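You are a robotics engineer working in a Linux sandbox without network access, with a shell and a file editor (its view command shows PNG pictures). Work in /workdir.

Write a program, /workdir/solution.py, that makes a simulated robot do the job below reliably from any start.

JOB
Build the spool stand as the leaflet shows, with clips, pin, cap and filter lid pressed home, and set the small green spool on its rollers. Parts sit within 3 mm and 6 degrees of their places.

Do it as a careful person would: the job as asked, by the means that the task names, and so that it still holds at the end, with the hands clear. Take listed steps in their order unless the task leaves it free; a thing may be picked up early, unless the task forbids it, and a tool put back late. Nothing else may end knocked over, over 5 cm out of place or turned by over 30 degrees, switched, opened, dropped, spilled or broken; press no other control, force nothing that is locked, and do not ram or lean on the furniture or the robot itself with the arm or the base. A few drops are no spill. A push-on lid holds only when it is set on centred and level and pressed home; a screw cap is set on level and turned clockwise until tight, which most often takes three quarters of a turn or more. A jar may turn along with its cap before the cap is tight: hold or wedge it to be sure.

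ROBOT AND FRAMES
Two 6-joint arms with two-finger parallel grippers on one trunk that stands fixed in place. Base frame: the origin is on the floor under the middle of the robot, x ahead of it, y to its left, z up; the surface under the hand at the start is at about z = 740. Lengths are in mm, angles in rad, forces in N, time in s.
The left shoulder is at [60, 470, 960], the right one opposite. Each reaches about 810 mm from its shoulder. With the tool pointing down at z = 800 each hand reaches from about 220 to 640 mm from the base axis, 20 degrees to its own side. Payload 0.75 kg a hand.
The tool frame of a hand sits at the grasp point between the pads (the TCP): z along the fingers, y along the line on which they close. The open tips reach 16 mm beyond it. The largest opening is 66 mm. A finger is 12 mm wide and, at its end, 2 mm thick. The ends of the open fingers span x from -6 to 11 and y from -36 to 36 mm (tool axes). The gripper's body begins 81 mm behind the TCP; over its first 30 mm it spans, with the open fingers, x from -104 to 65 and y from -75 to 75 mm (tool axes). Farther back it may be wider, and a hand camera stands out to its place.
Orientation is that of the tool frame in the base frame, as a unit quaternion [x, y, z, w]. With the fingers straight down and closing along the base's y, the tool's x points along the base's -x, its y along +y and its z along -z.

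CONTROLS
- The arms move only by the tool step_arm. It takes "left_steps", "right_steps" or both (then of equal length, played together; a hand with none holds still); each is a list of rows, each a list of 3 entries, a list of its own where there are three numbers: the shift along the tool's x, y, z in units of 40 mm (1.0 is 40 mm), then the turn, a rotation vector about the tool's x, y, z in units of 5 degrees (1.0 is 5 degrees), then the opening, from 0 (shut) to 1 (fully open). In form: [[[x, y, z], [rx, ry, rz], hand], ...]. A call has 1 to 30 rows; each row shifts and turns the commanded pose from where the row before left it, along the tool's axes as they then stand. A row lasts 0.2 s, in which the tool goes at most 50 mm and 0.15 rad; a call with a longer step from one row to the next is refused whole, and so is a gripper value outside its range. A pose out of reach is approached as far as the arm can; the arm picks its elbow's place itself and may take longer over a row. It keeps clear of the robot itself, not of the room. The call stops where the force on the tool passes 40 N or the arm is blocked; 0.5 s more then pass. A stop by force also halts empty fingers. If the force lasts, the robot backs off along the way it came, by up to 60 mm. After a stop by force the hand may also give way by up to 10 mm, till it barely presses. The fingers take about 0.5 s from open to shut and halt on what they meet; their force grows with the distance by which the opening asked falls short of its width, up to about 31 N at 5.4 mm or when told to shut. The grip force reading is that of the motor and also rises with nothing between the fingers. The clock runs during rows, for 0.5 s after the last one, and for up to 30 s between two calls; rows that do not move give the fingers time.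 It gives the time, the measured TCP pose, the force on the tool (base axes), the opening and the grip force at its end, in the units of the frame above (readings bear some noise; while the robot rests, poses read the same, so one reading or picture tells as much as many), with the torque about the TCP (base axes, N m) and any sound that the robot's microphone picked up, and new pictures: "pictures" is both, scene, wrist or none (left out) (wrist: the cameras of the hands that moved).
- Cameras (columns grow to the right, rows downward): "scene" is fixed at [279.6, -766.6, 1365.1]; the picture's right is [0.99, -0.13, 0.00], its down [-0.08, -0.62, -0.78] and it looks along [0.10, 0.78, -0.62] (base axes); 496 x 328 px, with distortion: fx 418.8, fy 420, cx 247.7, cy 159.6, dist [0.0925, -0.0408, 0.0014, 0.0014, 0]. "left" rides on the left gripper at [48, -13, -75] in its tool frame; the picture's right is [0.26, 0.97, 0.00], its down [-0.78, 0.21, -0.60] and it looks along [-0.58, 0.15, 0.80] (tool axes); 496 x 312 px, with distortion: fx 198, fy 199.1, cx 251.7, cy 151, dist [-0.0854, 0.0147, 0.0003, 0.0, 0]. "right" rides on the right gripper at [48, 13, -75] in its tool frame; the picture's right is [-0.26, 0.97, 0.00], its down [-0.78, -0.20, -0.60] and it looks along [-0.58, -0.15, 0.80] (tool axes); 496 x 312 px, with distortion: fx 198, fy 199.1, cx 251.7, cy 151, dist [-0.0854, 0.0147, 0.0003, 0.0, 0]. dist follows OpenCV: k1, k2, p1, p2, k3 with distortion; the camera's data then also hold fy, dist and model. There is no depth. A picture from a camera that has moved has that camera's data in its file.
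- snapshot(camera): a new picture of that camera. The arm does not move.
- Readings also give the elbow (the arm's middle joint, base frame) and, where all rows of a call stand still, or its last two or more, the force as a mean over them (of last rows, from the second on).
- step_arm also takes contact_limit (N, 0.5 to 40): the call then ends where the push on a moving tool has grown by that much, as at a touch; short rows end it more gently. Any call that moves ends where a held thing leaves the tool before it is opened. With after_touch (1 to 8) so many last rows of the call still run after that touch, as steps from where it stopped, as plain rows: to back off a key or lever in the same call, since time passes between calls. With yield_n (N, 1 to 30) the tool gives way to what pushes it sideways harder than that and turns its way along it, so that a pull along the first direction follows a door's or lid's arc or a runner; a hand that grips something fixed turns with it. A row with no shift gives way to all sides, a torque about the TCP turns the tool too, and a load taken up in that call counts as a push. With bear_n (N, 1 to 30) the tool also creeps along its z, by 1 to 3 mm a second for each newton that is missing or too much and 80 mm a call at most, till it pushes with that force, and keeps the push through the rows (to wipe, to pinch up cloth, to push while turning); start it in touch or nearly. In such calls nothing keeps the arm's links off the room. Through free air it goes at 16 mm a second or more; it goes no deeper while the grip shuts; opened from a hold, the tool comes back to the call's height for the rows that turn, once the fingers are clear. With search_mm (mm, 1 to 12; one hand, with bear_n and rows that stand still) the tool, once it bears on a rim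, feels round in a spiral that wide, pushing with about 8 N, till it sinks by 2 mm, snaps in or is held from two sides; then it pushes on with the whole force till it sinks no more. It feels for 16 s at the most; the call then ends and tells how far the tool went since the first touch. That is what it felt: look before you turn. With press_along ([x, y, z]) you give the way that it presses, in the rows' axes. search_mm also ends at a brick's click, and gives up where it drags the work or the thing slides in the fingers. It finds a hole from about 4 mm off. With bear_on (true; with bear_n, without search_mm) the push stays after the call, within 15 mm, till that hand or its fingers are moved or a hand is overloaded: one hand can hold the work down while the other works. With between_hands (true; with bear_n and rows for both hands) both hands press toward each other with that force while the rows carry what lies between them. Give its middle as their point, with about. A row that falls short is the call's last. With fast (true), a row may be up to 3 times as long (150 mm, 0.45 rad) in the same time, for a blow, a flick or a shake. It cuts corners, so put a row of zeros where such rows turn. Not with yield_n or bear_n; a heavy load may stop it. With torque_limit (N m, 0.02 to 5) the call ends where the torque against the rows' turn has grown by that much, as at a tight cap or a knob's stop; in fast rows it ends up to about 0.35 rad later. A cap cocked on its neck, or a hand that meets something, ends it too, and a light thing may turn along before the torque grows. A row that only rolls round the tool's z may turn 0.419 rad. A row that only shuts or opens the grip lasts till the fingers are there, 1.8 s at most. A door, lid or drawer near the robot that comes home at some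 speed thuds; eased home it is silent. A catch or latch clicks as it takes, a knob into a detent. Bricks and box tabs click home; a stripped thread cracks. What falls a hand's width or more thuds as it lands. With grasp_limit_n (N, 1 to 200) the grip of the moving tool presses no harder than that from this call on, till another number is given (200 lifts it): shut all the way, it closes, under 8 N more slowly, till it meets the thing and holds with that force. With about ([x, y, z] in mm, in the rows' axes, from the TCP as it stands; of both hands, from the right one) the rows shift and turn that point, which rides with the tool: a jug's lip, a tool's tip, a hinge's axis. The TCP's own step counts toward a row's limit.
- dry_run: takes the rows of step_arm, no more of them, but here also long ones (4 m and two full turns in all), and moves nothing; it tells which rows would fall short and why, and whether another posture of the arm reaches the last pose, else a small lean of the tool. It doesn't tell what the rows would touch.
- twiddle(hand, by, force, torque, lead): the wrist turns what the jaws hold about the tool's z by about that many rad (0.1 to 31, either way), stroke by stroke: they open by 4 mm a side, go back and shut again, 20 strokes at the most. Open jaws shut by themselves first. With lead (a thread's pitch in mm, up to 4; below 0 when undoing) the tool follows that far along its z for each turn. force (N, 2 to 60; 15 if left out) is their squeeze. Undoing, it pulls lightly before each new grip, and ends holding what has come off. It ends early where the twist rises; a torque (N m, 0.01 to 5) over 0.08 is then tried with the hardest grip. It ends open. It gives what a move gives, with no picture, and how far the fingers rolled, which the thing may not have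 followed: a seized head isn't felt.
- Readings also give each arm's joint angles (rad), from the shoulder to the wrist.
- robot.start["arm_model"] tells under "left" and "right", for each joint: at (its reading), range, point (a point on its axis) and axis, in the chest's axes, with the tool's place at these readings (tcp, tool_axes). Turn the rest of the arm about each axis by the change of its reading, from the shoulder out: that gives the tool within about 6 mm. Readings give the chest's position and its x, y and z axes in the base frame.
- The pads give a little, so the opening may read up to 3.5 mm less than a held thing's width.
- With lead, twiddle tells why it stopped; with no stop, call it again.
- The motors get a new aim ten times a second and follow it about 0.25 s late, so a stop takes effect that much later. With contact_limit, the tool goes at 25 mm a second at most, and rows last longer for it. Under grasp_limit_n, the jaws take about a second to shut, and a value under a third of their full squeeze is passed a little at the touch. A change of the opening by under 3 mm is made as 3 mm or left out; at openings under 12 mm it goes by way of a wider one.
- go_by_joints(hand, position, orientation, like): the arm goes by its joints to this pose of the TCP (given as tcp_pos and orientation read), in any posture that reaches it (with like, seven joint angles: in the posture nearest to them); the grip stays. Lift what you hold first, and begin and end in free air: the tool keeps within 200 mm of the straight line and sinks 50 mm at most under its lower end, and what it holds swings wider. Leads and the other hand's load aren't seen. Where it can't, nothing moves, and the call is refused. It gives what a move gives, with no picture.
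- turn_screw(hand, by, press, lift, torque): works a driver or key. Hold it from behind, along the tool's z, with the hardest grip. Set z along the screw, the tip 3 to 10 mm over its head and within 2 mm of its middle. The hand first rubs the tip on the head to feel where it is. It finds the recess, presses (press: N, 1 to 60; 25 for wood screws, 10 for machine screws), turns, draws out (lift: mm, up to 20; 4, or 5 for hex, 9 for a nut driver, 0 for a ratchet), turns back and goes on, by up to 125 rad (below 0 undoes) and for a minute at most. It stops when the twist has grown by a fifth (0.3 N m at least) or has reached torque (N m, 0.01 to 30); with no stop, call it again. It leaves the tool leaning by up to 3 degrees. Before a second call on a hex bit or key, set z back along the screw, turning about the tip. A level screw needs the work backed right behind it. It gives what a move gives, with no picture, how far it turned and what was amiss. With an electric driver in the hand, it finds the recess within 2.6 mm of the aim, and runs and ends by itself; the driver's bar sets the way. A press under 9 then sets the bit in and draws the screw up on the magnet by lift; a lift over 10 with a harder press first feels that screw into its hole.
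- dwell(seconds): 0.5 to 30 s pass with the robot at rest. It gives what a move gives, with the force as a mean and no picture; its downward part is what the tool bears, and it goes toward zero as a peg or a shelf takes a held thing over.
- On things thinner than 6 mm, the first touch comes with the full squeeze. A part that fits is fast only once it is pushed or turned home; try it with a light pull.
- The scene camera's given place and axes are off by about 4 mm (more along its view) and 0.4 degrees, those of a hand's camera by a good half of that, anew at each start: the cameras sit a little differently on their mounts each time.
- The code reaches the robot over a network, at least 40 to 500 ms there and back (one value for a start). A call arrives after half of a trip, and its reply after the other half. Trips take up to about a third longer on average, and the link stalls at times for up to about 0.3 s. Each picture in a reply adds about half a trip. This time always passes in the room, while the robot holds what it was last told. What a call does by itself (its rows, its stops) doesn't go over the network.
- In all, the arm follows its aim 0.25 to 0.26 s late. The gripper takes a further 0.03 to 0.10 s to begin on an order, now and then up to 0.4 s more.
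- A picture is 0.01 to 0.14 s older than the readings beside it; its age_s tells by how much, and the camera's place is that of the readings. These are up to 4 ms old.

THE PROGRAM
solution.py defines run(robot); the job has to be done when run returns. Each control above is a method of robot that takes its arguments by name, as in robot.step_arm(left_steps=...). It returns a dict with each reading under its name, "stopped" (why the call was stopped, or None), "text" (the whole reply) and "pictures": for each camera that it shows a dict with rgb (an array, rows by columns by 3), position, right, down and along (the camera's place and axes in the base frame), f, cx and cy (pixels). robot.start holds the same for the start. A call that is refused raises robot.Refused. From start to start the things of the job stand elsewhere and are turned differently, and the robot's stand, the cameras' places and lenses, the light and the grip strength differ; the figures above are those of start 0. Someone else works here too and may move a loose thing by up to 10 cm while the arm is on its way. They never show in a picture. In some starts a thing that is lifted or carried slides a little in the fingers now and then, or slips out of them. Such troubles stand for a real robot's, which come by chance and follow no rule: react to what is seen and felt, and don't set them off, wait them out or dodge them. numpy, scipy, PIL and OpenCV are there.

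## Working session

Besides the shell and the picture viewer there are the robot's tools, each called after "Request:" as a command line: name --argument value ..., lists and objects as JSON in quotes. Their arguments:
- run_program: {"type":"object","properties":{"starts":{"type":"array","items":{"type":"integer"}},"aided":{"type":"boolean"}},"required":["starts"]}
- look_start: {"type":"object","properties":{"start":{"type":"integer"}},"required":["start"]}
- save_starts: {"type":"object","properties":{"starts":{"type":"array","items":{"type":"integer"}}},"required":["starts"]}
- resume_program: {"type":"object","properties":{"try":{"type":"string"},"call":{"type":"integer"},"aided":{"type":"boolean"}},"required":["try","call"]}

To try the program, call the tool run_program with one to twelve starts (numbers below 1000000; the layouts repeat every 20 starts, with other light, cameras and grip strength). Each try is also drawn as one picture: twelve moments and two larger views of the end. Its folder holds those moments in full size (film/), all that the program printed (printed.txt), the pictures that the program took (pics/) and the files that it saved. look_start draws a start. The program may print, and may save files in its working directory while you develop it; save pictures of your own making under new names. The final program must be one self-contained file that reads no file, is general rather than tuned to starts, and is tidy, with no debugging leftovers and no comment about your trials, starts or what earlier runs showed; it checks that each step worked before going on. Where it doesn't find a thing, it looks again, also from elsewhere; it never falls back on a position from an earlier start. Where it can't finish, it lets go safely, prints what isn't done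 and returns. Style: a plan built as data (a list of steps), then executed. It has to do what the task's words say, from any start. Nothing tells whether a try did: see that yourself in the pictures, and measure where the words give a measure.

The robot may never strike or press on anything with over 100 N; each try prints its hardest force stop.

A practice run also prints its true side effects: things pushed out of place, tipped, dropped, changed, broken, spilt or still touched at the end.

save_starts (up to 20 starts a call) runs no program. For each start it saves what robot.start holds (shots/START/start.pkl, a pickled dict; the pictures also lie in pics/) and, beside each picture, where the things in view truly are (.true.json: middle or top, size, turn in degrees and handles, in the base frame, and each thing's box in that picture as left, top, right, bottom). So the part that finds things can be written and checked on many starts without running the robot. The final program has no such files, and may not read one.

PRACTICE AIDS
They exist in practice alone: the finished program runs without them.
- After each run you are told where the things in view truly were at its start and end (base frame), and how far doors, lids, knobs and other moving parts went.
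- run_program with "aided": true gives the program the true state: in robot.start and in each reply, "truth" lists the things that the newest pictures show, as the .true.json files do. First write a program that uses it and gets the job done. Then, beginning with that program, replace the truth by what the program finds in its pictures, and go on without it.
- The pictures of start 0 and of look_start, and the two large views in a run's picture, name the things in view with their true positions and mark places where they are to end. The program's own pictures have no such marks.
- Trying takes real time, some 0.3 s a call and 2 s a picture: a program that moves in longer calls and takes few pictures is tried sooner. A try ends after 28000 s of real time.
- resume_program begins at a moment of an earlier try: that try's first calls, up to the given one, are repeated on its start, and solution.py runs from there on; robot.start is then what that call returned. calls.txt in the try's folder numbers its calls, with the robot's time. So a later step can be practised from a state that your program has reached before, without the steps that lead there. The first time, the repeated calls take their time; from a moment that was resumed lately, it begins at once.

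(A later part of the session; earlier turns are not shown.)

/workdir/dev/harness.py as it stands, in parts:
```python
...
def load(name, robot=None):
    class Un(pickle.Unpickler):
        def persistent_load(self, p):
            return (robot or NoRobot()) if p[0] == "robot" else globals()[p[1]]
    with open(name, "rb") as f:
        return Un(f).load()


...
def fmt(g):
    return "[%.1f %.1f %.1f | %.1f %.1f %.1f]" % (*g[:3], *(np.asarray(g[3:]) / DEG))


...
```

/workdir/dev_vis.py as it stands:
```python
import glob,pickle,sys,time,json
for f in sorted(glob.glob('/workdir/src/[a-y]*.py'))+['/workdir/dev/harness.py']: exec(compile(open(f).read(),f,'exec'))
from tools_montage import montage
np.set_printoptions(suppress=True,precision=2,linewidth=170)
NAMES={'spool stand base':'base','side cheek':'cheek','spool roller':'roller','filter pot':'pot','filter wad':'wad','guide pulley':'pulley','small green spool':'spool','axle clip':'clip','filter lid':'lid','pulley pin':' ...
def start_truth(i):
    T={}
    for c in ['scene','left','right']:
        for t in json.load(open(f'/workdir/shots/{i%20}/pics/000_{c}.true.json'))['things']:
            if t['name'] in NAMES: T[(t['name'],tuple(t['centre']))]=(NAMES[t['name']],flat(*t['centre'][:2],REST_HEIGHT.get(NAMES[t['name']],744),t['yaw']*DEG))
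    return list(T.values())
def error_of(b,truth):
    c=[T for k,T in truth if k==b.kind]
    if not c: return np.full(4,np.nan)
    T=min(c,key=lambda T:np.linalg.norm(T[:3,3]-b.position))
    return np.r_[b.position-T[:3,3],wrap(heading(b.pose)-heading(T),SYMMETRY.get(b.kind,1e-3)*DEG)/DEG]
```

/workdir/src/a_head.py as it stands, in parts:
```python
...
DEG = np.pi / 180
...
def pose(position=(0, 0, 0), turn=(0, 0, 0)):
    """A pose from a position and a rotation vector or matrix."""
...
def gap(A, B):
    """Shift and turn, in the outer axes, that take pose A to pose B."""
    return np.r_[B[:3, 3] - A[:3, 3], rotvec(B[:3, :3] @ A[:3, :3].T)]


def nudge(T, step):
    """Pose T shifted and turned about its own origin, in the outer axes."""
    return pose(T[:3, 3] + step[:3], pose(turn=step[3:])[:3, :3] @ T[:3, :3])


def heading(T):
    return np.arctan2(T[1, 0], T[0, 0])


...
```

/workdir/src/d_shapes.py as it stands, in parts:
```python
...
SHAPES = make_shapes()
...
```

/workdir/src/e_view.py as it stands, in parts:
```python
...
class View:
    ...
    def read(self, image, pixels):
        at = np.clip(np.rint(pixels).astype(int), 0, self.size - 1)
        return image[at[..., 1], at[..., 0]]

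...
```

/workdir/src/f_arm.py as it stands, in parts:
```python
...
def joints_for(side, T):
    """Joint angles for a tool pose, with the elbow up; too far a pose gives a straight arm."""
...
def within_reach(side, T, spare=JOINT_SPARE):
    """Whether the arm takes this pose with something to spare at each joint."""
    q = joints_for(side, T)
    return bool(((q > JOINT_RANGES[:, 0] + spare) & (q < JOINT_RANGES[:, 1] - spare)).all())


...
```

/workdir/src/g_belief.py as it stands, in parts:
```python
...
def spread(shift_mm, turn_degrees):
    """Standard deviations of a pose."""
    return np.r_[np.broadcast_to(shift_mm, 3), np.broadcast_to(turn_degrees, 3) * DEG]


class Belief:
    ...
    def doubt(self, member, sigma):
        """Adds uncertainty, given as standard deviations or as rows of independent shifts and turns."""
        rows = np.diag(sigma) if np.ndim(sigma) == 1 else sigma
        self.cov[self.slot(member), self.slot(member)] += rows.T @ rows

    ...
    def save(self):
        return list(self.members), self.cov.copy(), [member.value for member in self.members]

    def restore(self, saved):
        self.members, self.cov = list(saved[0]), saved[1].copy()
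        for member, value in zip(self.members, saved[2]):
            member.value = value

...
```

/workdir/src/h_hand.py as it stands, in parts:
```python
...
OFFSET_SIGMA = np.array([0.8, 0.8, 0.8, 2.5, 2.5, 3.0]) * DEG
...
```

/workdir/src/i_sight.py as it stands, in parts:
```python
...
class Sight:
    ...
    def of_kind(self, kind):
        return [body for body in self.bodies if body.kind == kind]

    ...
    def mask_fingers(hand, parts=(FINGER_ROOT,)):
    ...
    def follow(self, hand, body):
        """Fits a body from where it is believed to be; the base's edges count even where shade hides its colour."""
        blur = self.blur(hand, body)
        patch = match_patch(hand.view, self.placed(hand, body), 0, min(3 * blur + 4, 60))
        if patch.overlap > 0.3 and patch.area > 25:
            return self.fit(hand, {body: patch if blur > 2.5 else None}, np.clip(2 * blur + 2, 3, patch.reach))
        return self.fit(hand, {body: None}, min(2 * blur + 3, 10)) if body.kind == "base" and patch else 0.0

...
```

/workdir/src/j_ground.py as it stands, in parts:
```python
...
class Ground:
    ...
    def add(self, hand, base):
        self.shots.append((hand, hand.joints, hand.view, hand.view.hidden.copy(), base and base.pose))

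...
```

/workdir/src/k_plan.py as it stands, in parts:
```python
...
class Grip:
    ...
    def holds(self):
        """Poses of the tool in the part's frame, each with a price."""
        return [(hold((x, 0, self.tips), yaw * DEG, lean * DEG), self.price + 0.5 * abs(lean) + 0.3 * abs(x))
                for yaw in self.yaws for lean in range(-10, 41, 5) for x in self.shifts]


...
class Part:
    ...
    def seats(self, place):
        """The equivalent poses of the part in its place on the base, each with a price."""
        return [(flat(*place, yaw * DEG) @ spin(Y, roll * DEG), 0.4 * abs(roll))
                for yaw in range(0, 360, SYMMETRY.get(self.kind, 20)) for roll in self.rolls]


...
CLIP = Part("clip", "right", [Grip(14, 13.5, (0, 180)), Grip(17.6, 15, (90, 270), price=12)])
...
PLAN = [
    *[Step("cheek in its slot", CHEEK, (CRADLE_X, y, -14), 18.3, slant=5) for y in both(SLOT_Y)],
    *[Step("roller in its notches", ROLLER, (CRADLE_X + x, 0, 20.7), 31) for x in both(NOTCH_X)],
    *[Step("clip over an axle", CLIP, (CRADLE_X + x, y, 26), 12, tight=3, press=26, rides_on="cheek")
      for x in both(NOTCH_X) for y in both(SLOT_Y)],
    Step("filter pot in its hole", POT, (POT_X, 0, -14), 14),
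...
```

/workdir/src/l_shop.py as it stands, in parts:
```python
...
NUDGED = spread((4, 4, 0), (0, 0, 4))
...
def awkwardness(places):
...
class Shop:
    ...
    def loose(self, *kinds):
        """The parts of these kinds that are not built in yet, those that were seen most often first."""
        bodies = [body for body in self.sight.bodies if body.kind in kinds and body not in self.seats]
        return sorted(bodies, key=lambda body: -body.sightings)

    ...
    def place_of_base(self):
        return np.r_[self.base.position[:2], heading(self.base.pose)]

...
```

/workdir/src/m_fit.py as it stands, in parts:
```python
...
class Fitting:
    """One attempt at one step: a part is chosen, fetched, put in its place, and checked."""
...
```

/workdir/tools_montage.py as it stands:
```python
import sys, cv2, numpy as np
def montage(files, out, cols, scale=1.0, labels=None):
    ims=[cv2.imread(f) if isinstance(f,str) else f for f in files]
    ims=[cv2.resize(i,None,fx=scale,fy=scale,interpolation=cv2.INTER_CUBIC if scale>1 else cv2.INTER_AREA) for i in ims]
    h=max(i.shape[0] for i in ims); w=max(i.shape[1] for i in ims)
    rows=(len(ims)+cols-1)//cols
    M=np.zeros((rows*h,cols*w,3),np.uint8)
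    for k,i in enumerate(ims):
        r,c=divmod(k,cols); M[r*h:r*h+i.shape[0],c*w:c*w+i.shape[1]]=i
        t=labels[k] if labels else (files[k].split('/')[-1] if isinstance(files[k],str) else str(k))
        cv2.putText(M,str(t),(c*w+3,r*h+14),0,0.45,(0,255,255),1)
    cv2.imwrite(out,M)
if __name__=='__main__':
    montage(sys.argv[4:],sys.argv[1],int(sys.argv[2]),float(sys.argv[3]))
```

View /workdir/tmp/m.png

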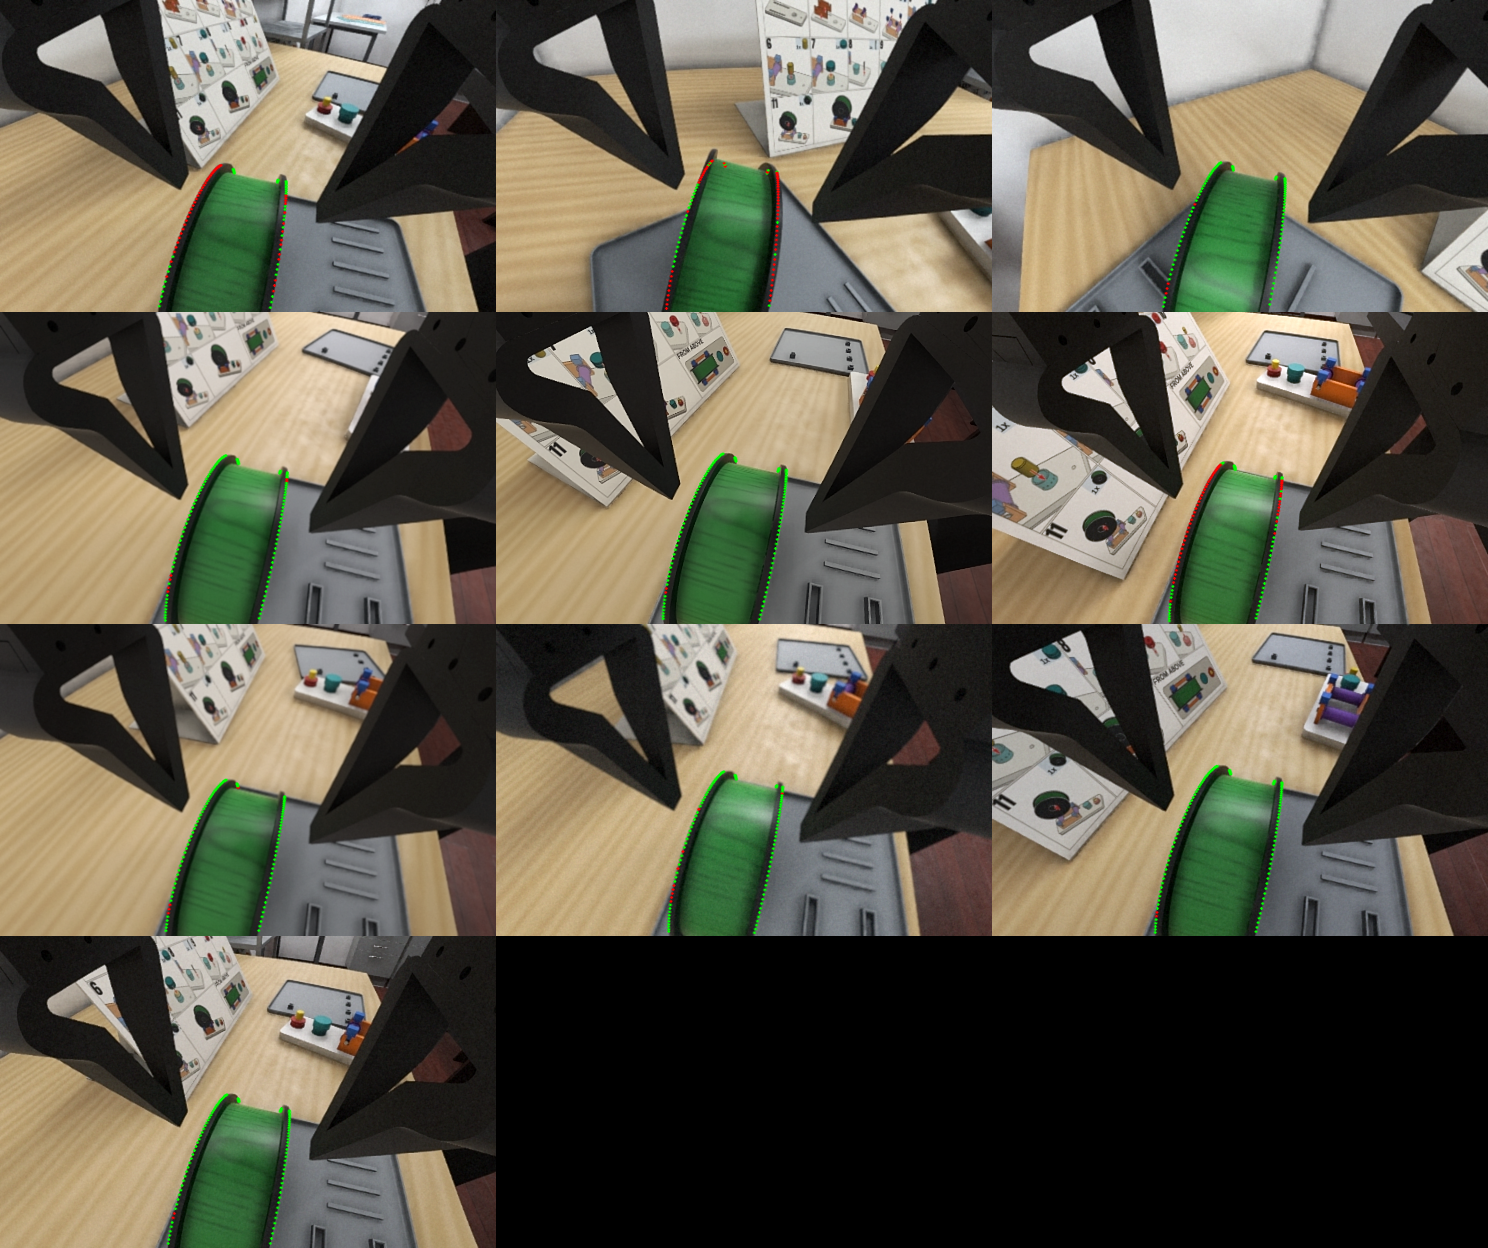

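```bash
cd /workdir; grep -E 'route|slid|base\[' runs/032_start40/printed.txt | cut -c1-330; ls runs/032_start40/ck*; cat > tmp/t10.py <<'E'
exec(open('/workdir/dev_vis.py').read())
shop=load(sys.argv[1])
print('base',shop.place_of_base()*(1,1,1/DEG),awkwardness(shop.place_of_base()[None]))
step=PLAN[7];F=Fitting(shop,step)
h=shop.hands['right']
for b in shop.loose('clip'):
    print(b.position,heading(b.pose)/DEG)
    for g in CLIP.grips:
        for held,price in g.holds():
            q=joints_for('right',b.pose@held)
            ok=within_reach('right',b.pose@held)
            s=[(within_reach('right',shop.base.pose@seat@held),joints_for('right',shop.base.pose@seat@held)) for seat,_ in CLIP.seats(step.place)]
            if any(x[0] for x in s): print(g.width,round(heading(held)/DEG),price,ok,q,[x[1] for x in s if x[0]])
E
python3 tmp/t10.py $(ls runs/032_start40/ck* | tail -1)
```

```text
 18 base[432.6  60. ] clip[ 393.3 -301.8] clip[ 378.9 -248.8] clip[ 364.3 -195.3] pot[ 438.1 -180.6] wad[ 456.4 -248.2] holder[ 510.5 -160.6] clip[ 407.8 -355.3] lid[ 476.6 -321.1] cap[ 549.2 -301.3] pulley[ 529.7 -228.5] roller[396.5 311.9] roller[403.5 257.1] cheek[365.8 397.8] cheek[425.2 405.5] spool[516.4 363.1]
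 18 route 36 [432.6  60.   91.6] [424.6 -12.  -23.4] 53 -> 11 36 left
 19 route 36 [432.7  60.   91.6] [424.7  -4.  -28.4] 53 -> 13 36 left
 29 slid [-18.1 -9.3 1.2 | -1.1 0.7 -3.1] [-7.2 19.1  6.6] 
 32 route 7 [437.2   9.8 -27.8] [421.2  -6.2 -27.8] 19 -> 11 7 right
runs/032_start40/ck032.pkl
runs/032_start40/ck050.pkl
runs/032_start40/ck064.pkl
runs/032_start40/ck083.pkl
runs/032_start40/ck099.pkl
runs/032_start40/ck114.pkl
runs/032_start40/ck131.pkl
runs/032_start40/ck147.pkl
base [436.48  10.44 -27.69] [19.18]
[ 408.25 -356.68  744.07] 103.71259221957206
17.6 -90 19.5 False [ 0.31  0.55  1.82  0.02  1.03 -3.09] [array([ 0.92,  1.1 ,  0.59,  0.05,  1.2 , -0.18])]
17.6 -90 22.0 False [ 0.3   0.61  1.74  0.02  1.15 -3.09] [array([ 0.91,  0.99,  0.82,  0.07,  0.99, -0.2 ])]
17.6 -90 24.5 False [ 0.3   0.66  1.65  0.03  1.26 -3.09] [array([ 0.91,  0.91,  0.99,  0.11,  0.81, -0.24])]
17.6 -90 27.0 False [ 0.3   0.72  1.57  0.03  1.38 -3.1 ] [array([ 0.9 ,  0.86,  1.13,  0.15,  0.65, -0.29])]
17.6 -90 29.5 False [ 0.3   0.79  1.48  0.03  1.49 -3.1 ] [array([ 0.89,  0.82,  1.24,  0.23,  0.49, -0.37])]
17.6 -90 32.0 False [ 0.29  0.85  1.39  0.04  1.6  -3.1 ] [array([ 0.89,  0.79,  1.34,  0.38,  0.35, -0.51])]
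17.6 90 19.5 False [ 0.33  0.34  2.24 -0.08  0.3   0.16] [array([ 0.92,  1.1 ,  0.59,  0.05,  1.2 , -0.18])]
17.6 90 22.0 False [ 0.33  0.33  2.31 -0.19  0.16  0.28] [array([ 0.91,  0.99,  0.82,  0.07,  0.99, -0.2 ])]
17.6 90 24.5 False [ 0.34  0.32  2.37 -1.21  0.04  1.29] [array([ 0.91,  0.91,  0.99,  0.11,  0.81, -0.24])]
17.6 90 27.0 False [ 0.34  0.32  2.44 -2.77  0.14  2.87] [array([ 0.9 ,  0.86,  1.13,  0.15,  0.65, -0.29])]
17.6 90 29.5 False [ 0.35  0.34  2.49 -2.92  0.3   3.03] [array([ 0.89,  0.82,  1.24,  0.23,  0.49, -0.37])]
17.6 90 32.0 False [ 0.36  0.36  2.54 -2.97  0.46  3.08] [array([ 0.89,  0.79,  1.34,  0.38,  0.35, -0.51])]
```

```bash
cd /workdir; cat tmp/tr.py; ls runs/032_start40 | grep -v '^v0' | head -30; python3 - <<'E'
import pickle
R=pickle.load(open('/workdir/runs/032_start40/replies.pkl','rb'))
t=R[0]['truth']; print(type(t)); print(t if isinstance(t,dict) else t[:20])
E
```

```text
import pickle,sys
R=pickle.load(open(f'/workdir/runs/{sys.argv[1]}/replies.pkl','rb'))
a,b=int(sys.argv[3]),int(sys.argv[4])
for c,name,k,r in R[1:]:
    if a<=c<=b:
        t=r.get('truth') or []
        t=t['things'] if isinstance(t,dict) else t
        s='left' if 'left_steps' in k or k.get('hand')=='left' else 'right'
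        txt=' / '.join(l for l in r['text'].split('\n') if not l.startswith(('left_', 'right_', 'chest', 'time_s')) and 'joints allow' not in l and 'picture' not in l and 'stops so far' not in l)
        print(c,name[:4],s[0],r[s+'_tcp_pos'],r[s+'_opening'],[(x['centre'],x.get('yaw')) for x in t if sys.argv[2] in x['name']],txt[:110])
calls.txt
ck032.pkl
ck050.pkl
ck064.pkl
ck083.pkl
ck099.pkl
ck114.pkl
ck131.pkl
ck147.pkl
film
film.png
log.pkl
pics
printed.txt
replies.pkl
solution.py
<class 'list'>
[{'name': 'spool stand base', 'centre': [432.0, 56.0, 750.0], 'size': [245.0, 100.0, 20.0], 'yaw': 91.0, 'tilt': 0, 'foot_top_z': [740.0, 760.0]}, {'name': 'side cheek', 'centre': [369.0, 394.0, 770.0], 'size': [99.0, 8.0, 52.0], 'yaw': -84.0, 'tilt': 0, 'foot_top_z': [744.0, 796.0]}, {'name': 'spool roller', 'centre': [399.0, 308.0, 758.0], 'size': [28.0, 28.0, 80.0], 'yaw': -84.0, 'tilt': 90, 'foot_top_z': [743.0, 773.0]}, {'name': 'side cheek', 'centre': [428.0, 401.0, 770.0], 'size': [99.0, 8.0, 52.0], 'yaw': -84.0, 'tilt': 0, 'foot_top_z': [744.0, 796.0]}, {'name': 'spool roller', 'centre': [405.0, 253.0, 758.0], 'size': [28.0, 28.0, 80.0], 'yaw': -84.0, 'tilt': 90, 'foot_top_z': [743.0, 773.0]}, {'name': 'filter pot', 'centre': [434.0, -185.0, 761.0], 'size': [30.0, 30.0, 34.0], 'yaw': -75.0, 'tilt': 0, 'foot_top_z': [744.0, 778.0]}, {'name': 'filter wad', 'centre': [452.0, -252.0, 759.0], 'size': [22.0, 22.0, 30.0], 'yaw': -75.0, 'tilt': 0, 'foot_top_z': [744.0, 774.0]}, {'name': 'guide pulley', 'centre': [525.0, -233.0, 751.0], 'size': [32.0, 32.0, 14.0], 'yaw': -75.0, 'tilt': 0, 'foot_top_z': [744.0, 758.0]}, {'name': 'small green spool', 'centre': [519.0, 357.0, 814.0], 'size': [140.0, 45.0, 140.0], 'yaw': -84.0, 'tilt': 1, 'foot_top_z': [742.0, 886.0]}, {'name': 'axle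 clip', 'centre': [360.0, -199.0, 756.0], 'size': [18.0, 14.0, 24.0], 'yaw': -75.0, 'tilt': 0, 'foot_top_z': [744.0, 768.0]}, {'name': 'axle clip', 'centre': [374.0, -252.0, 756.0], 'size': [18.0, 14.0, 24.0], 'yaw': -75.0, 'tilt': 0, 'foot_top_z': [744.0, 768.0]}, {'name': 'axle clip', 'centre': [388.0, -305.0, 756.0], 'size': [18.0, 14.0, 24.0], 'yaw': -75.0, 'tilt': 0, 'foot_top_z': [744.0, 768.0]}, {'name': 'axle clip', 'centre': [402.0, -358.0, 756.0], 'size': [18.0, 14.0, 24.0], 'yaw': -75.0, 'tilt': 0, 'foot_top_z': [744.0, 768.0]}, {'name': 'filter lid', 'centre': [471.0, -325.0, 752.0], 'size': [36.0, 36.0, 16.0], 'yaw': -75.0, 'tilt': 0, 'foot_top_z': [744.0, 760.0]}, {'name': 'pulley pin', 'centre': [507.0, -166.0, 764.0], 'size': [8.0, 8.0, 40.0], 'yaw': -75.0, 'tilt': 0, 'foot_top_z': [744.0, 784.0]}, {'name': 'pin cap', 'centre': [543.0, -306.0, 751.0], 'size': [16.0, 16.0, 15.0], 'yaw': -75.0, 'tilt': 0, 'foot_top_z': [744.0, 759.0]}]
```

```bash
cd /workdir; grep -E 'route|slid' runs/03[02]*/printed.txt | sed 's/runs.//;s/.printed.txt//' | cut -c1-150; ls runs/032_start40/film | tr '\n' ' '
```

```text
030_start22: 18 route 45 [433.   49.8 107.5] [345.   -6.2 -12.5] 42 -> 0 45 left
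030_start22: 19 route 45 [436.6  49.2 108.2] [364.6 -14.8 -16.8] 43 -> 0 45 left
030_start22: 20 route 45 [437.5  49.8 108.2] [373.5 -14.2 -21.8] 43 -> 0 45 left
030_start22: 21 route 45 [438.2  49.3 108.2] [374.2 -14.7 -21.8] 43 -> 0 45 left
030_start22: 34 slid [-8.9 -7.7 0.5 | -1.1 -0.1 -1.1] [-9.7 24.   6.3] 
030_start22: 37 route 5 [379.8  -5.7 -22.7] [371.8 -13.7 -22.7] 3 -> 0 5 right
030_start29: 18 route 23 [425.9  23.8  22.9] [385.9 -24.2 -22.1] 97 -> 0 23 left
030_start29: 19 route 23 [425.8  23.7  22.8] [385.8 -24.3 -22.2] 97 -> 0 23 left
030_start29: 29 slid [-15.5 -8.4 1.2 | -0.2 0.6 -2.8] [-7.8 20.4  1.6] 
030_start29: 32 route 6 [401.3 -17.7 -18.2] [385.3 -17.7 -23.2] 7 -> 1 6 right
030_start32: 18 route 21 [341.8 -18.  -97.9] [373.8 -34.  -37.9] 13 -> 0 21 right
030_start32: 20 route 21 [341.3 -18.1 -98. ] [373.3 -34.1 -38. ] 13 -> 0 21 right
030_start32: 29 slid [2.2 -3.5 -0.5 | -1.1 -0.1 1.1] [14.2 18.3 -6.3] 
030_start32: 32 route 9 [375.5 -19.4 -52. ] [383.5 -27.4 -32. ] 9 -> 0 9 right
030_start32: 39 slid [1.5 -3.7 0.1 | -0.5 -0.1 1.3] [11.6 18.2 -3.5] 
030_start32: 42 route 6 [382.8 -17.  -40.8] [382.8 -25.  -30.8] 6 -> 0 6 right
030_start33: 18 route 45 [ 401.7    0.4 -164.5] [377.7 -15.6 -19.5] 58 -> 1 45 right
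030_start33: 29 slid [11.9 -7.9 -1.3 | -0.8 -0.7 -1.1] [ 2.7 12.8 -4.2] 
030_start33: 32 route 7 [372.2  -2.  -27.8] [380.2 -18.  -22.8] 3 -> 0 7 right
030_start34: 18 route 45 [345.3  90.8  97.1] [377.3  -5.2 -22.9] 44 -> 3 45 left
030_start34: 27 slid [-13.7 -6.9 1.9 | -0.8 0.2 -2.8] [-6.9 20.6  4.2] 
030_start34: 30 route 9 [392.6  -3.7 -14.1] [376.6 -27.7  -9.1] 10 -> 3 9 right
030_start34: 37 route 9 [393.   -3.4 -14. ] [377.  -27.4  -9. ] 10 -> 3 9 right
030_start35: 18 route 27 [475.   52.8 -73.8] [427.  -27.2 -33.8] 100 -> 8 27 right
030_start35: 20 route 27 [475.   52.9 -73.8] [427.  -27.1 -33.8] 100 -> 8 27 right
030_start35: 28 slid [10.0 -8.4 -0.8 | -0.8 -0.0 -1.5] [ 4.7 13.3 -7.4] 
030_start35: 31 route 5 [418.5 -15.5 -34. ] [426.5 -23.5 -34. ] 9 -> 8 5 right
032_start36: 18 route 30 [479.9  32.8  47. ] [423.9 -15.2 -23. ] 99 -> 10 30 left
032_start36: 19 route 27 [442.7  40.1  53.2] [426.7 -15.9 -21.8] 98 -> 12 27 left
032_start36: 20 route 30 [411.4  47.7  57.2] [419.4 -16.3 -22.8] 49 -> 9 30 left
032_start36: 28 slid [-10.1 -6.0 0.6 | -0.2 0.2 -2.7] [-9.4 18.8  5.5] 
032_start36: 31 route 6 [430.9 -18.6 -12.4] [422.9 -18.6 -22.4] 17 -> 10 6 right
032_start37: 18 route 32 [ 397.    16.7 -140.7] [317.  -47.3 -85.7] 96 -> 0 32 right
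032_start37: 27 slid [-6.2 2.6 0.5 | -0.2 0.3 2.4] [11.5  8.2 -6.6] 
032_start37: 30 route 7 [330.9 -43.5 -97.6] [306.9 -43.5 -92.6] 4 -> 0 7 right
032_start38: 18 route 25 [427.4 -10.4 -52.2] [347.4 -50.4 -87.2] 20 -> 5 25 right
032_start38: 30 slid [-1.2 0.3 -1.4 | -0.8 0.5 0.4] [  7.8  11.1 -10. ] 
032_start38: 33 route 3 [348.5 -51.4 -87.8] [348.5 -51.4 -87.8] 5 -> 5 3 right
032_start39: 18 route 38 [343.3  89.   81.2] [383.3 -15.   -3.8] 47 -> 10 38 left
032_start39: 27 slid [-14.6 -8.5 2.1 | -0.9 0.0 -2.3] [-3.5 17.5  5. ] 
032_start39: 30 route 11 [396.4  -6.1  -2.7] [380.4   9.9 -22.7] 15 -> 8 11 left
032_start39: 37 slid [-8.7 -1.8 0.9 | 0.7 0.5 -2.6] [ 11.5 -10.2  -6.5] 
032_start39: 40 route 5 [389.5   7.6 -16.2] [381.5   7.6 -21.2] 11 -> 7 5 left
032_start40: 18 route 36 [432.6  60.   91.6] [424.6 -12.  -23.4] 53 -> 11 36 left
032_start40: 19 route 36 [432.7  60.   91.6] [424.7  -4.  -28.4] 53 -> 13 36 left
032_start40: 29 slid [-18.1 -9.3 1.2 | -1.1 0.7 -3.1] [-7.2 19.1  6.6] 
032_start40: 32 route 7 [437.2   9.8 -27.8] [421.2  -6.2 -27.8] 19 -> 11 7 right
032_start41: 18 route 47 [481.1  92.3 -75. ] [369.1 -27.7  -0. ] 104 -> 6 47 left
032_start41: 27 slid [-17.3 -7.3 -0.0 | -1.1 0.6 -3.0] [-1.1 16.4  3.3] 
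032_start41: 30 route 8 [378.7  -7.1 -10.8] [370.7 -23.1  -0.8] 7 -> 6 8 left
032_start43: 18 route 42 [488.   40.8  68.1] [392.  -15.2 -31.9] 101 -> 4 42 left
032_start43: 19 route 42 [488.6  40.1  68. ] [384.6  -7.9 -32. ] 101 -> 5 42 left
032_start43: 31 slid [-15.0 -6.5 1.0 | -0.7 0.8 -2.9] [-6.5 20.   5.7] 
032_start43: 34 route 7 [399.2  -1.6 -28.6] [383.2  -9.6 -33.6] 8 -> 5 7 right
032_start44: 18 route 57 [481.8 -15.5 105.4] [353.8 -55.5 270.4] 51 -> 5 33 left
032_start44: 27 slid [5.1 6.2 0.9 | 0.4 -0.1 1.6] [ 1.8 -4.8  0.3] 
032_start44: 30 route 26 [ 416.7  -34.5 -150.4] [352.7 -58.5 -90.4] 96 -> 4 26 right
032_start44: 32 route 26 [ 416.6  -34.5 -150.4] [352.6 -58.5 -90.4] 96 -> 4 26 right
032_start44: 41 slid [-6.6 2.4 -0.6 | -0.4 0.6 2.2] [13.5  9.6 -6.3] 
032_start44: 44 route 9 [ 372.9  -55.7 -106.6] [348.9 -55.7 -91.6] 12 -> 4 9 right
032_start46: 18 route 21 [450.9  56.4  20.6] [426.9   0.4 -19.4] 58 -> 16 21 left
032_start46: 19 route 21 [451.5  56.2  20.6] [427.5   0.2 -19.4] 58 -> 17 21 left
032_start46: 28 slid [-10.6 -6.1 0.1 | 0.3 0.3 -2.0] [ 20.1 -16.1  -4.8] 
032_start46: 31 route 5 [436.1   5.9 -16.6] [428.1   5.9 -21.6] 21 -> 17 5 left
032_start47: 18 route 37 [428.8 -10.9 111.8] [380.8 -18.9 -23.2] 36 -> 0 37 left
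032_start47: 30 slid [0.5 0.5 -1.5 | 0.1 -0.2 -1.1] [-4.9  5.   3.2] 
032_start47: 33 route 4 [380.5 -25.  -14.8] [380.5 -25.  -19.8] 2 -> 0 4 right
00_0s.png 01_22s.png 02_44s.png 03_77s.png 04_97s.png 05_117s.png 06_138s.png 07_164s.png 08_196s.png 09_247s.png 10_296s.png 11_343s.png 
```

View /workdir/runs/032_start40/film.png

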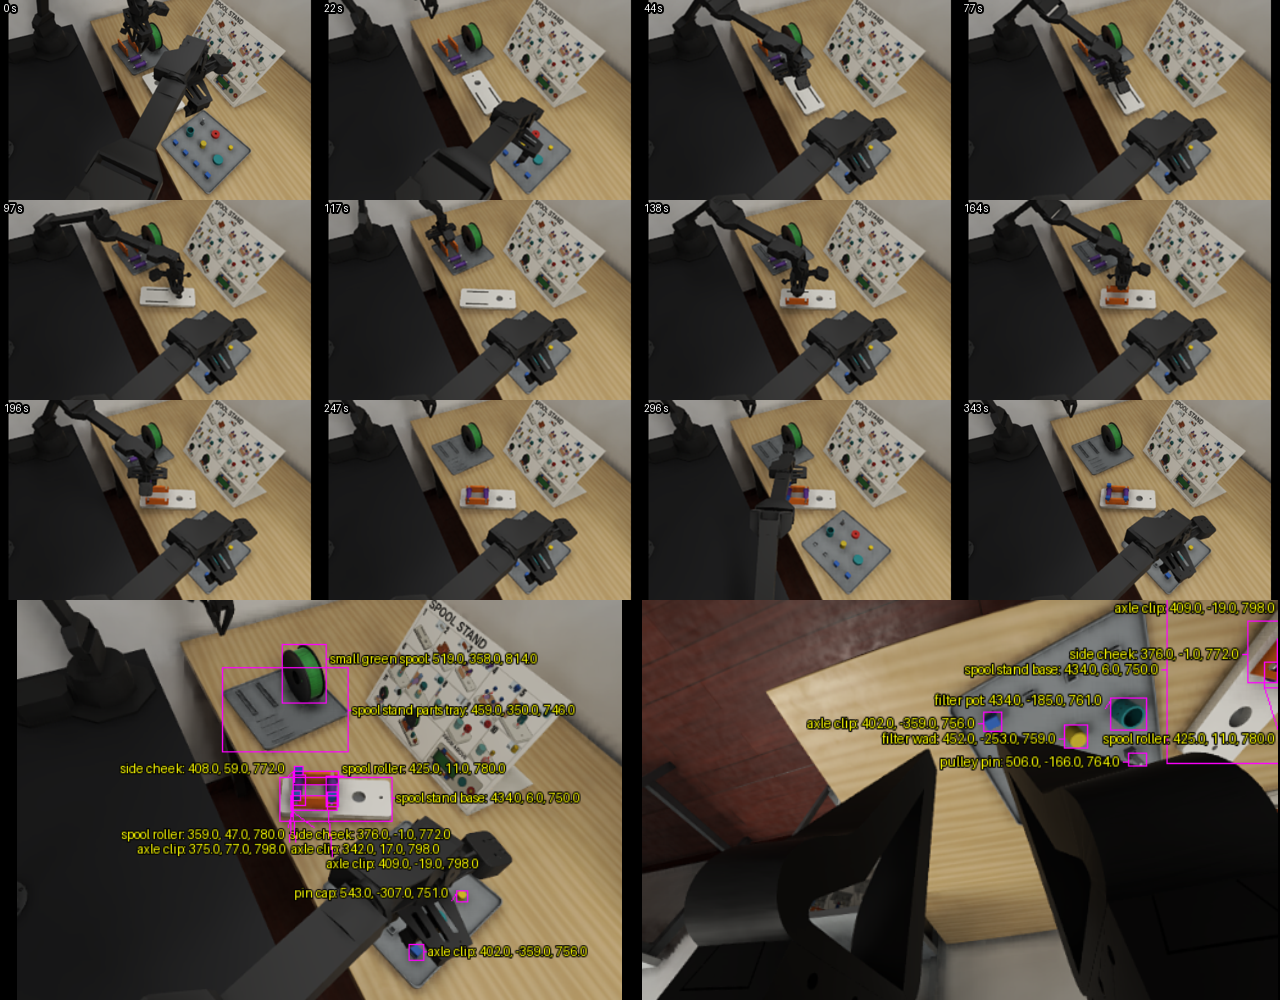

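```bash
cd /workdir; cat > tmp/moved.py <<'E'
import pickle,sys,glob,re,numpy as np
for d in sorted(sum([glob.glob(f'/workdir/runs/{a}*/') for a in sys.argv[1:]],[])):
    try:R=pickle.load(open(d+'replies.pkl','rb'))
    except Exception as e: continue
    steps={int(l.split()[0]):l.split()[2] for l in open(d+'printed.txt') if ' == ' in l}
    slid=[int(l.split()[0]) for l in open(d+'printed.txt') if ' slid ' in l]
    last={};out=[];names=set()
    for c,name,k,r in [(0,'',{},R[0])]+R[1:]:
        for t in r.get('truth') or []:
            n=t['name'];names.add(n)
            if 'tray' in n or 'base' in n or n=='small green spool' or 'leaflet' in n:
                key=n+('L' if t['centre'][1]>0 else 'R')*('tray' in n)
                p=np.array(t['centre'])
                if key in last and np.linalg.norm(p-last[key][1])>6 and not('base' in n and any(last[key][0]<=s<=c for s in slid)) and not('green' in n and abs(p[2]-814)+abs(last[key][1][2]-814)>3):
                    st=[v for s,v in steps.items() if s<c][-1:]
                    out.append(f"{key[-9:]} {last[key][0]}-{c}{st} d{(p-last[key][1])[:2]} {t['yaw']-last[key][2]:.0f}deg")
                last[key]=c,p,t['yaw']
    print(d[14:-1],' | '.join(out))
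print(names)
E
python3 tmp/moved.py 02[6-9] 03
```

```text
026_start20 tand base 24-25[] d[13. -1.] -36deg | tand base 25-26[] d[ -6. -15.] -48deg | tand base 26-27[] d[ -1. -31.] -32deg
026_start21 tand base 23-24[] d[-92.  -3.] 22deg | tand base 24-25[] d[  9. -64.] 30deg | tand base 34-35[] d[ -7. -29.] 20deg
026_start23 tand base 24-25[] d[-43.  -3.] -28deg | tand base 25-26[] d[-8. -9.] -49deg | tand base 26-27[] d[  4. -28.] -17deg
026_start24 tand base 24-25[] d[-39.   0.] -32deg | tand base 36-37[] d[-20. -13.] -43deg | tand base 37-38[] d[-20.  -8.] -13deg
026_start26 tand base 24-25[] d[-13. -13.] -37deg | tand base 25-26[] d[  3. -18.] -8deg | tand base 235-236['pin'] d[-3. -4.] -3deg
026_start27 tand base 24-25[] d[-37.   2.] -32deg | tand base 25-26[] d[ 1. -9.] -44deg | tand base 26-27[] d[ -8. -19.] -45deg
027_start20 tand base 22-23[] d[15.  2.] -38deg | tand base 23-24[] d[ -4. -15.] -45deg | tand base 24-25[] d[  3. -38.] -29deg | tand base 77-78['pin'] d[ 1. -6.] -3deg
027_start24 tand base 21-22[] d[-53.  -4.] 34deg | tand base 22-23[] d[-3. -8.] -314deg | tand base 34-35[] d[-31.  -2.] 38deg | tand base 35-36[] d[-27. -27.] 8deg
028_start22 tand base 29-30[] d[-52.   6.] -24deg | tand base 30-31[] d[  9. -10.] -46deg | tand base 31-32[] d[ -8. -38.] -48deg | tand base 32-33[] d[-10.  -1.] 0deg
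028_start25 tand base 28-29[] d[-26.  10.] 30deg | tand base 29-30[] d[-11.  -7.] 47deg | tand base 30-31[] d[ 20. -84.] 8deg
028_start28 tand base 23-24[] d[-21.  -6.] -320deg | tand base 25-26[] d[3. 7.] 39deg | tand base 37-38[] d[-12. -10.] 39deg | tand base 38-39[] d[ -4. -12.] 6deg
028_start29 tand base 26-27[] d[-20. -41.] -30deg | tand base 27-28[] d[-4. -8.] -6deg
028_start30 tand base 28-29[] d[-22.  -8.] -28deg | tand base 29-30[] d[  3. -23.] -16deg | tand base 42-43[] d[ -7. -12.] -6deg
028_start31 tand base 26-27[] d[-41.   0.] 30deg | tand base 27-28[] d[  3. -23.] 31deg
029_start22 tand base 25-26[] d[-53.   3.] -24deg | tand base 26-27[] d[ 7. -8.] -47deg | tand base 27-28[] d[ -6. -35.] -50deg
029_start25 tand base 29-30[] d[-25.  10.] 32deg | tand base 30-31[] d[ -9. -30.] 43deg | tand base 31-32[] d[ 13. -65.] 10deg | tand base 248-249['pin'] d[-4. -8.] -4deg
029_start28 tand base 23-24[] d[-22.  -5.] -321deg | tand base 25-26[] d[3. 6.] 40deg | tand base 41-42[] d[-13. -10.] 39deg | tand base 42-43[] d[ -2. -11.] 10deg
029_start29 tand base 25-26[] d[-22. -36.] -31deg | tand base 26-27[] d[ -3. -11.] -8deg | ngs trayR 416-417['lid'] d[42. 18.] 0deg | ngs trayR 424-425['lid'] d[7. 2.] 0deg
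029_start30 tand base 26-27[] d[-22.  -7.] -29deg | tand base 27-28[] d[  4. -23.] -16deg
029_start31 tand base 28-29[] d[-40.   3.] 30deg | tand base 29-30[] d[  2. -25.] 33deg | tand base 39-40[] d[-4. -5.] 4deg
030_start22 tand base 29-30[] d[-57.   6.] -30deg | tand base 30-31[] d[  1. -11.] -46deg | tand base 31-32[] d[ -3. -22.] -48deg | tand base 32-33[] d[  1. -25.] -7deg | een spool 288-289['spool'] d[-45. -15.] 56deg
030_start29 tand base 26-27[] d[-22. -30.] -32deg | tand base 27-28[] d[ -3. -11.] -9deg
030_start32 tand base 26-27[] d[41.  6.] 30deg | tand base 27-28[] d[-5. -5.] 15deg | tand base 37-38[] d[7. 3.] 11deg
030_start33 tand base 24-25[] d[-18.  22.] 34deg | tand base 25-26[] d[7. 4.] 47deg | tand base 26-27[] d[-15. -14.] 48deg | tand base 27-28[] d[ -3. -11.] 7deg
030_start34 tand base 23-24[] d[34. -1.] -35deg | tand base 24-25[] d[ 16. -76.] -35deg | tand base 25-26[] d[ -4. -14.] -41deg | een spool 291-292['spool'] d[-46. -11.] 65deg
030_start35 tand base 25-26[] d[-45. -19.] 34deg | tand base 26-27[] d[-12. -44.] 5deg
031_start25 tand base 20-21[] d[-17.  13.] 29deg | tand base 21-22[] d[ -9. -53.] 43deg | tand base 22-23[] d[  3. -41.] 10deg
031_start29 tand base 24-25[] d[-20. -34.] -30deg | tand base 25-26[] d[-4. -8.] -8deg
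031_start33 tand base 27-28[] d[-18.  32.] 26deg | tand base 28-29[] d[ 8. -1.] 46deg | tand base 29-30[] d[ 5. 11.] 48deg | tand base 30-31[] d[-23. -50.] 16deg
031_start34 tand base 31-32[] d[ 41. -16.] -32deg | tand base 32-33[] d[  7. -19.] -44deg | tand base 33-34[] d[ -2. -64.] -35deg
032_start36 tand base 18-19[] d[-46.  12.] 9deg | tand base 19-20[] d[-23.   4.] 1deg | tand base 25-26[] d[ 29. -54.] -38deg | tand base 26-27[] d[ -9. -13.] -31deg | een spool 263-264['spool'] d[-25.  -1.] 49deg | een spool 265-266['spool'] d[-21.  15.] 64deg
032_start37 tand base 25-26[] d[-55. -63.] 14deg
032_start38 tand base 27-28[] d[-69. -31.] -36deg | tand base 28-29[] d[-9. -9.] 0deg
032_start39 tand base 23-24[] d[35. -2.] -37deg | tand base 24-25[] d[ 17. -83.] -45deg | tand base 35-36[] d[-6. 13.] -13deg | een spool 249-250['spool'] d[-46.   1.] 53deg
032_start40 tand base 25-26[] d[9. 4.] -41deg | tand base 26-27[] d[ -4. -11.] -46deg | tand base 27-28[] d[  1. -31.] -32deg
032_start41 tand base 23-24[] d[-87.   6.] 18deg | tand base 24-25[] d[ -9. -46.] 36deg | tand base 25-26[] d[  3. -45.] 7deg
032_start43 tand base 27-28[] d[-59.  -1.] -24deg | tand base 28-29[] d[-23.  -4.] -45deg | tand base 29-30[] d[ -6. -32.] -26deg
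032_start44 tand base 23-24[] d[-53.  -1.] 33deg | tand base 24-25[] d[-10. -17.] -318deg | tand base 38-39[] d[-13.   0.] 31deg | tand base 39-40[] d[-29. -20.] 13deg
032_start46 tand base 25-26[] d[-14. -47.] -35deg
032_start47 tand base 26-27[] d[-39.   3.] -31deg | tand base 27-28[] d[ 3. -9.] -49deg | tand base 28-29[] d[-12.  -8.] -46deg
{'pulley pin', 'filter lid', 'pin cap', 'guide pulley', 'spool stand base', 'spool stand parts tray', 'spool roller', 'filter pot', 'small green spool', 'side cheek', 'filter wad', 'axle clip', 'spool stand fittings tray'}
```

```bash
cd /workdir; cat > tmp/t9.py <<'E'
exec(open('/workdir/dev_vis.py').read())
NUDGES = [np.r_[x, y, 0, 0, 0, turn * DEG] for x, y, turn in ((0,0,0),(9,0,0),(-9,0,0),(0,9,0),(0,-9,0),(0,0,7),(0,0,-7))]
for mode in (0,1):
  if mode: SHAPES['spool'].solids[2].edges='all'
  for f in sys.argv[1:]:
    shop=load(f);h=shop.hands[shop.working];S=shop.sight;b=S.of_kind('spool')[0]
    p0=b.pose.copy();out=[]
    S.mask_fingers(h)
    for st in NUDGES:
        saved=shop.belief.save()
        b.value=nudge(b.value,st)
        shop.belief.doubt(b,NUDGED)
        a=S.follow(h,b);g=gap(p0,b.pose)
        out.append('%.2f(%.0f,%.0f,%.0f)'%(a,g[0],g[1],g[5]/DEG))
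        shop.belief.restore(saved)
    print(f[5:24],*out)
E
python3 tmp/t9.py runs/030_start22/v0288*.pkl runs/030_start34/v0291*.pkl runs/032_start36/*spool_hover.pkl runs/032_start3[789]/*spool_hover.pkl
```

```text
030_start22/v0288_s 0.17(-2,3,0) 0.17(-2,3,0) 0.20(-3,3,0) 0.20(-2,3,0) 0.17(-2,2,0) 0.17(-2,3,0) 0.17(-2,3,0)
030_start34/v0291_s 0.44(-1,2,0) 0.39(-1,2,0) 0.48(-1,2,0) 0.44(-1,2,0) 0.41(-1,2,0) 0.44(-1,2,0) 0.43(-1,2,0)
032_start36/v0263_s 0.45(-1,1,0) 0.41(-1,1,0) 0.47(-1,1,0) 0.45(-1,2,0) 0.42(-1,1,0) 0.45(-1,1,0) 0.44(-1,1,0)
032_start36/v0265_s 0.33(-0,-1,5) 0.57(4,-2,5) 0.34(-8,0,4) 0.52(-3,0,5) 0.33(-0,-2,5) 0.50(-3,-0,5) 0.34(-6,-1,3)
032_start36/v0267_s 0.96(-0,-0,-0) 0.96(-0,-0,-0) 0.96(-0,-0,-0) 0.96(-0,-0,-0) 0.96(-0,-0,-0) 0.96(-0,-0,-0) 0.96(-0,-0,-0)
032_start37/v0258_s 0.94(-0,0,0) 0.94(-0,0,0) 0.94(-0,0,0) 0.94(-0,0,0) 0.94(-0,0,0) 0.94(-0,0,0) 0.94(-0,0,0)
032_start38/v0278_s 0.98(-0,0,0) 0.98(0,0,0) 0.98(-0,0,0) 0.98(0,0,0) 0.98(0,0,0) 0.98(0,0,0) 0.98(0,0,0)
032_start39/v0249_s 0.49(-1,2,-0) 0.42(-1,2,-0) 0.52(-1,2,-0) 0.47(-1,3,-0) 0.50(-1,2,-0) 0.47(-1,2,-0) 0.47(-1,2,-0)
030_start22/v0288_s 0.51(-1,2,-0) 0.51(-1,2,-0) 0.51(-2,2,-0) 0.51(-1,2,-0) 0.51(-1,1,-0) 0.51(-1,2,0) 0.51(-1,2,-0)
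030_start34/v0291_s 0.48(0,1,0) 0.48(0,1,0) 0.47(-0,1,-0) 0.48(0,1,0) 0.46(0,1,0) 0.47(0,1,0) 0.46(0,1,-0)
032_start36/v0263_s 0.47(1,-1,0) 0.47(1,-1,0) 0.47(0,-1,0) 0.47(1,-1,0) 0.48(1,-2,0) 0.47(1,-1,0) 0.47(1,-1,0)
032_start36/v0265_s 0.54(-1,-1,6) 0.51(4,-3,5) 0.54(-4,-0,6) 0.57(-2,-0,6) 0.52(-1,-1,6) 0.55(-2,-1,6) 0.54(-3,-0,6)
032_start36/v0267_s 0.53(1,0,0) 0.53(1,0,0) 0.54(1,-0,0) 0.53(1,0,0) 0.55(1,-0,0) 0.53(1,0,0) 0.53(1,0,0)
032_start37/v0258_s 0.47(0,-1,0) 0.47(0,-1,0) 0.49(0,-0,0) 0.49(0,-0,0) 0.47(0,-1,0) 0.48(0,-1,0) 0.47(0,-1,0)
032_start38/v0278_s 0.63(0,-0,0) 0.64(0,-0,0) 0.63(0,-0,0) 0.63(0,-0,0) 0.64(0,-0,0) 0.64(0,-0,0) 0.64(0,-0,0)
032_start39/v0249_s 0.52(-0,1,-0) 0.52(0,1,-0) 0.52(-0,1,-0) 0.52(-0,1,-0) 0.52(-0,1,-0) 0.52(-0,1,-0) 0.52(-0,1,-0)
```

```bash
cd /workdir; cat > tmp/t9.py <<'E'
exec(open('/workdir/dev_vis.py').read())
for f in sys.argv[1:]:
    shop=load(f);h=shop.hands[shop.working];S=shop.sight;b=S.of_kind('spool')[0]
    p0=b.pose.copy();out=[]
    S.mask_fingers(h)
    for doubts in ({b:NUDGED},{b:spread((4,4,2),(0,0,4))},{b:spread((4,4,0),(2,2,4))},{b:NUDGED,h.offsets:OFFSET_SIGMA/3}):
        saved=shop.belief.save()
        for k,v in doubts.items(): shop.belief.doubt(k,v)
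        a=S.follow(h,b);g=gap(p0,b.pose)
        out.append('%.2f%s'%(a,fmt(g)))
        shop.belief.restore(saved)
    t=[t for t in h.reply['truth'] if 'green' in t['name']][0]
    print(f[5:24],b.sightings,b.position,t['centre'],t['tilt'],t['foot_top_z'],'\n   ',*out)
E
python3 tmp/t9.py runs/030_start22/v0288*.pkl runs/030_start34/v0291*.pkl runs/032_start36/*spool_hover.pkl runs/032_start3[789]/*spool_hover.pkl
```

```text
030_start22/v0288_s 2 [450.98 372.09 814.47] [438.0, 375.0, 814.0] 1 [742.0, 886.0] 
    0.17[-2.3 2.9 0.1 | -0.0 0.0 0.0] 0.95[-2.0 2.9 2.5 | -0.0 0.0 0.1] 0.18[-2.2 2.8 0.1 | 0.0 -0.1 0.0] 0.95[-1.5 1.5 0.0 | -0.0 0.0 0.1]
030_start34/v0291_s 1 [476.34 403.62 814.3 ] [475.0, 402.0, 814.0] 1 [742.0, 886.0] 
    0.44[-1.0 2.0 0.2 | -0.0 0.0 0.0] 0.96[-0.7 1.9 2.6 | 0.0 -0.0 0.1] 0.47[-0.9 2.0 0.2 | 0.0 -0.0 0.0] 0.96[-0.7 1.0 0.0 | -0.0 0.0 0.1]
032_start36/v0263_s 0 [518.91 342.27 814.07] [524.0, 342.0, 814.0] 9 [734.0, 894.0] 
    0.45[-1.2 1.1 0.4 | 0.0 -0.0 0.2] 0.99[-0.7 0.8 2.8 | -0.0 0.0 0.3] 0.45[-1.2 1.1 0.4 | 0.0 -0.0 0.2] 0.99[-0.4 1.1 0.0 | -0.0 0.0 0.2]
032_start36/v0265_s 0 [486.74 333.11 813.71] [499.0, 341.0, 817.0] 20 [727.0, 907.0] 
    0.33[-0.4 -1.5 0.0 | -0.0 0.0 5.0] 0.59[-1.9 -2.2 4.3 | 0.0 -0.0 5.7] 0.50[-3.0 4.0 0.2 | 4.9 -2.3 3.9] 0.64[-4.0 -3.5 0.0 | 0.0 -0.0 6.2]
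032_start36/v0267_s 1 [470.34 353.78 814.85] [478.0, 356.0, 814.0] 29 [719.0, 909.0] 
    0.96[-0.4 -0.3 0.1 | 0.0 0.0 -0.0] 0.97[-0.3 -0.3 0.8 | -0.0 -0.0 -0.0] 0.96[-0.3 -0.3 0.1 | -0.1 -0.0 -0.0] 0.97[-0.7 0.0 0.0 | -0.0 -0.0 -0.1]
032_start37/v0258_s 4 [476.71 328.43 813.94] [473.0, 331.0, 814.0] 1 [742.0, 886.0] 
    0.94[-0.1 0.3 0.0 | -0.0 0.0 0.1] 0.98[-0.2 0.3 1.0 | -0.0 0.0 0.0] 0.94[-0.2 0.3 0.0 | -0.0 0.1 0.1] 0.98[0.4 0.3 0.0 | -0.0 0.0 0.0]
032_start38/v0278_s 2 [512.54 299.02 813.75] [512.0, 299.0, 814.0] 1 [742.0, 886.0] 
    0.98[-0.0 0.1 0.0 | -0.0 0.0 0.0] 0.98[-0.0 0.2 0.3 | -0.0 0.0 0.0] 0.98[-0.3 0.2 0.0 | -0.0 0.3 0.1] 0.98[1.0 0.2 0.0 | -0.0 0.0 0.0]
032_start39/v0249_s 2 [466.62 390.09 814.25] [455.0, 392.0, 814.0] 1 [742.0, 886.0] 
    0.49[-1.2 2.2 0.2 | 0.0 0.0 -0.1] 0.96[-0.9 2.3 2.3 | 0.0 0.0 -0.0] 0.38[-1.4 2.3 0.2 | 0.0 0.2 -0.0] 0.96[0.0 1.1 0.0 | 0.0 0.0 0.0]
```

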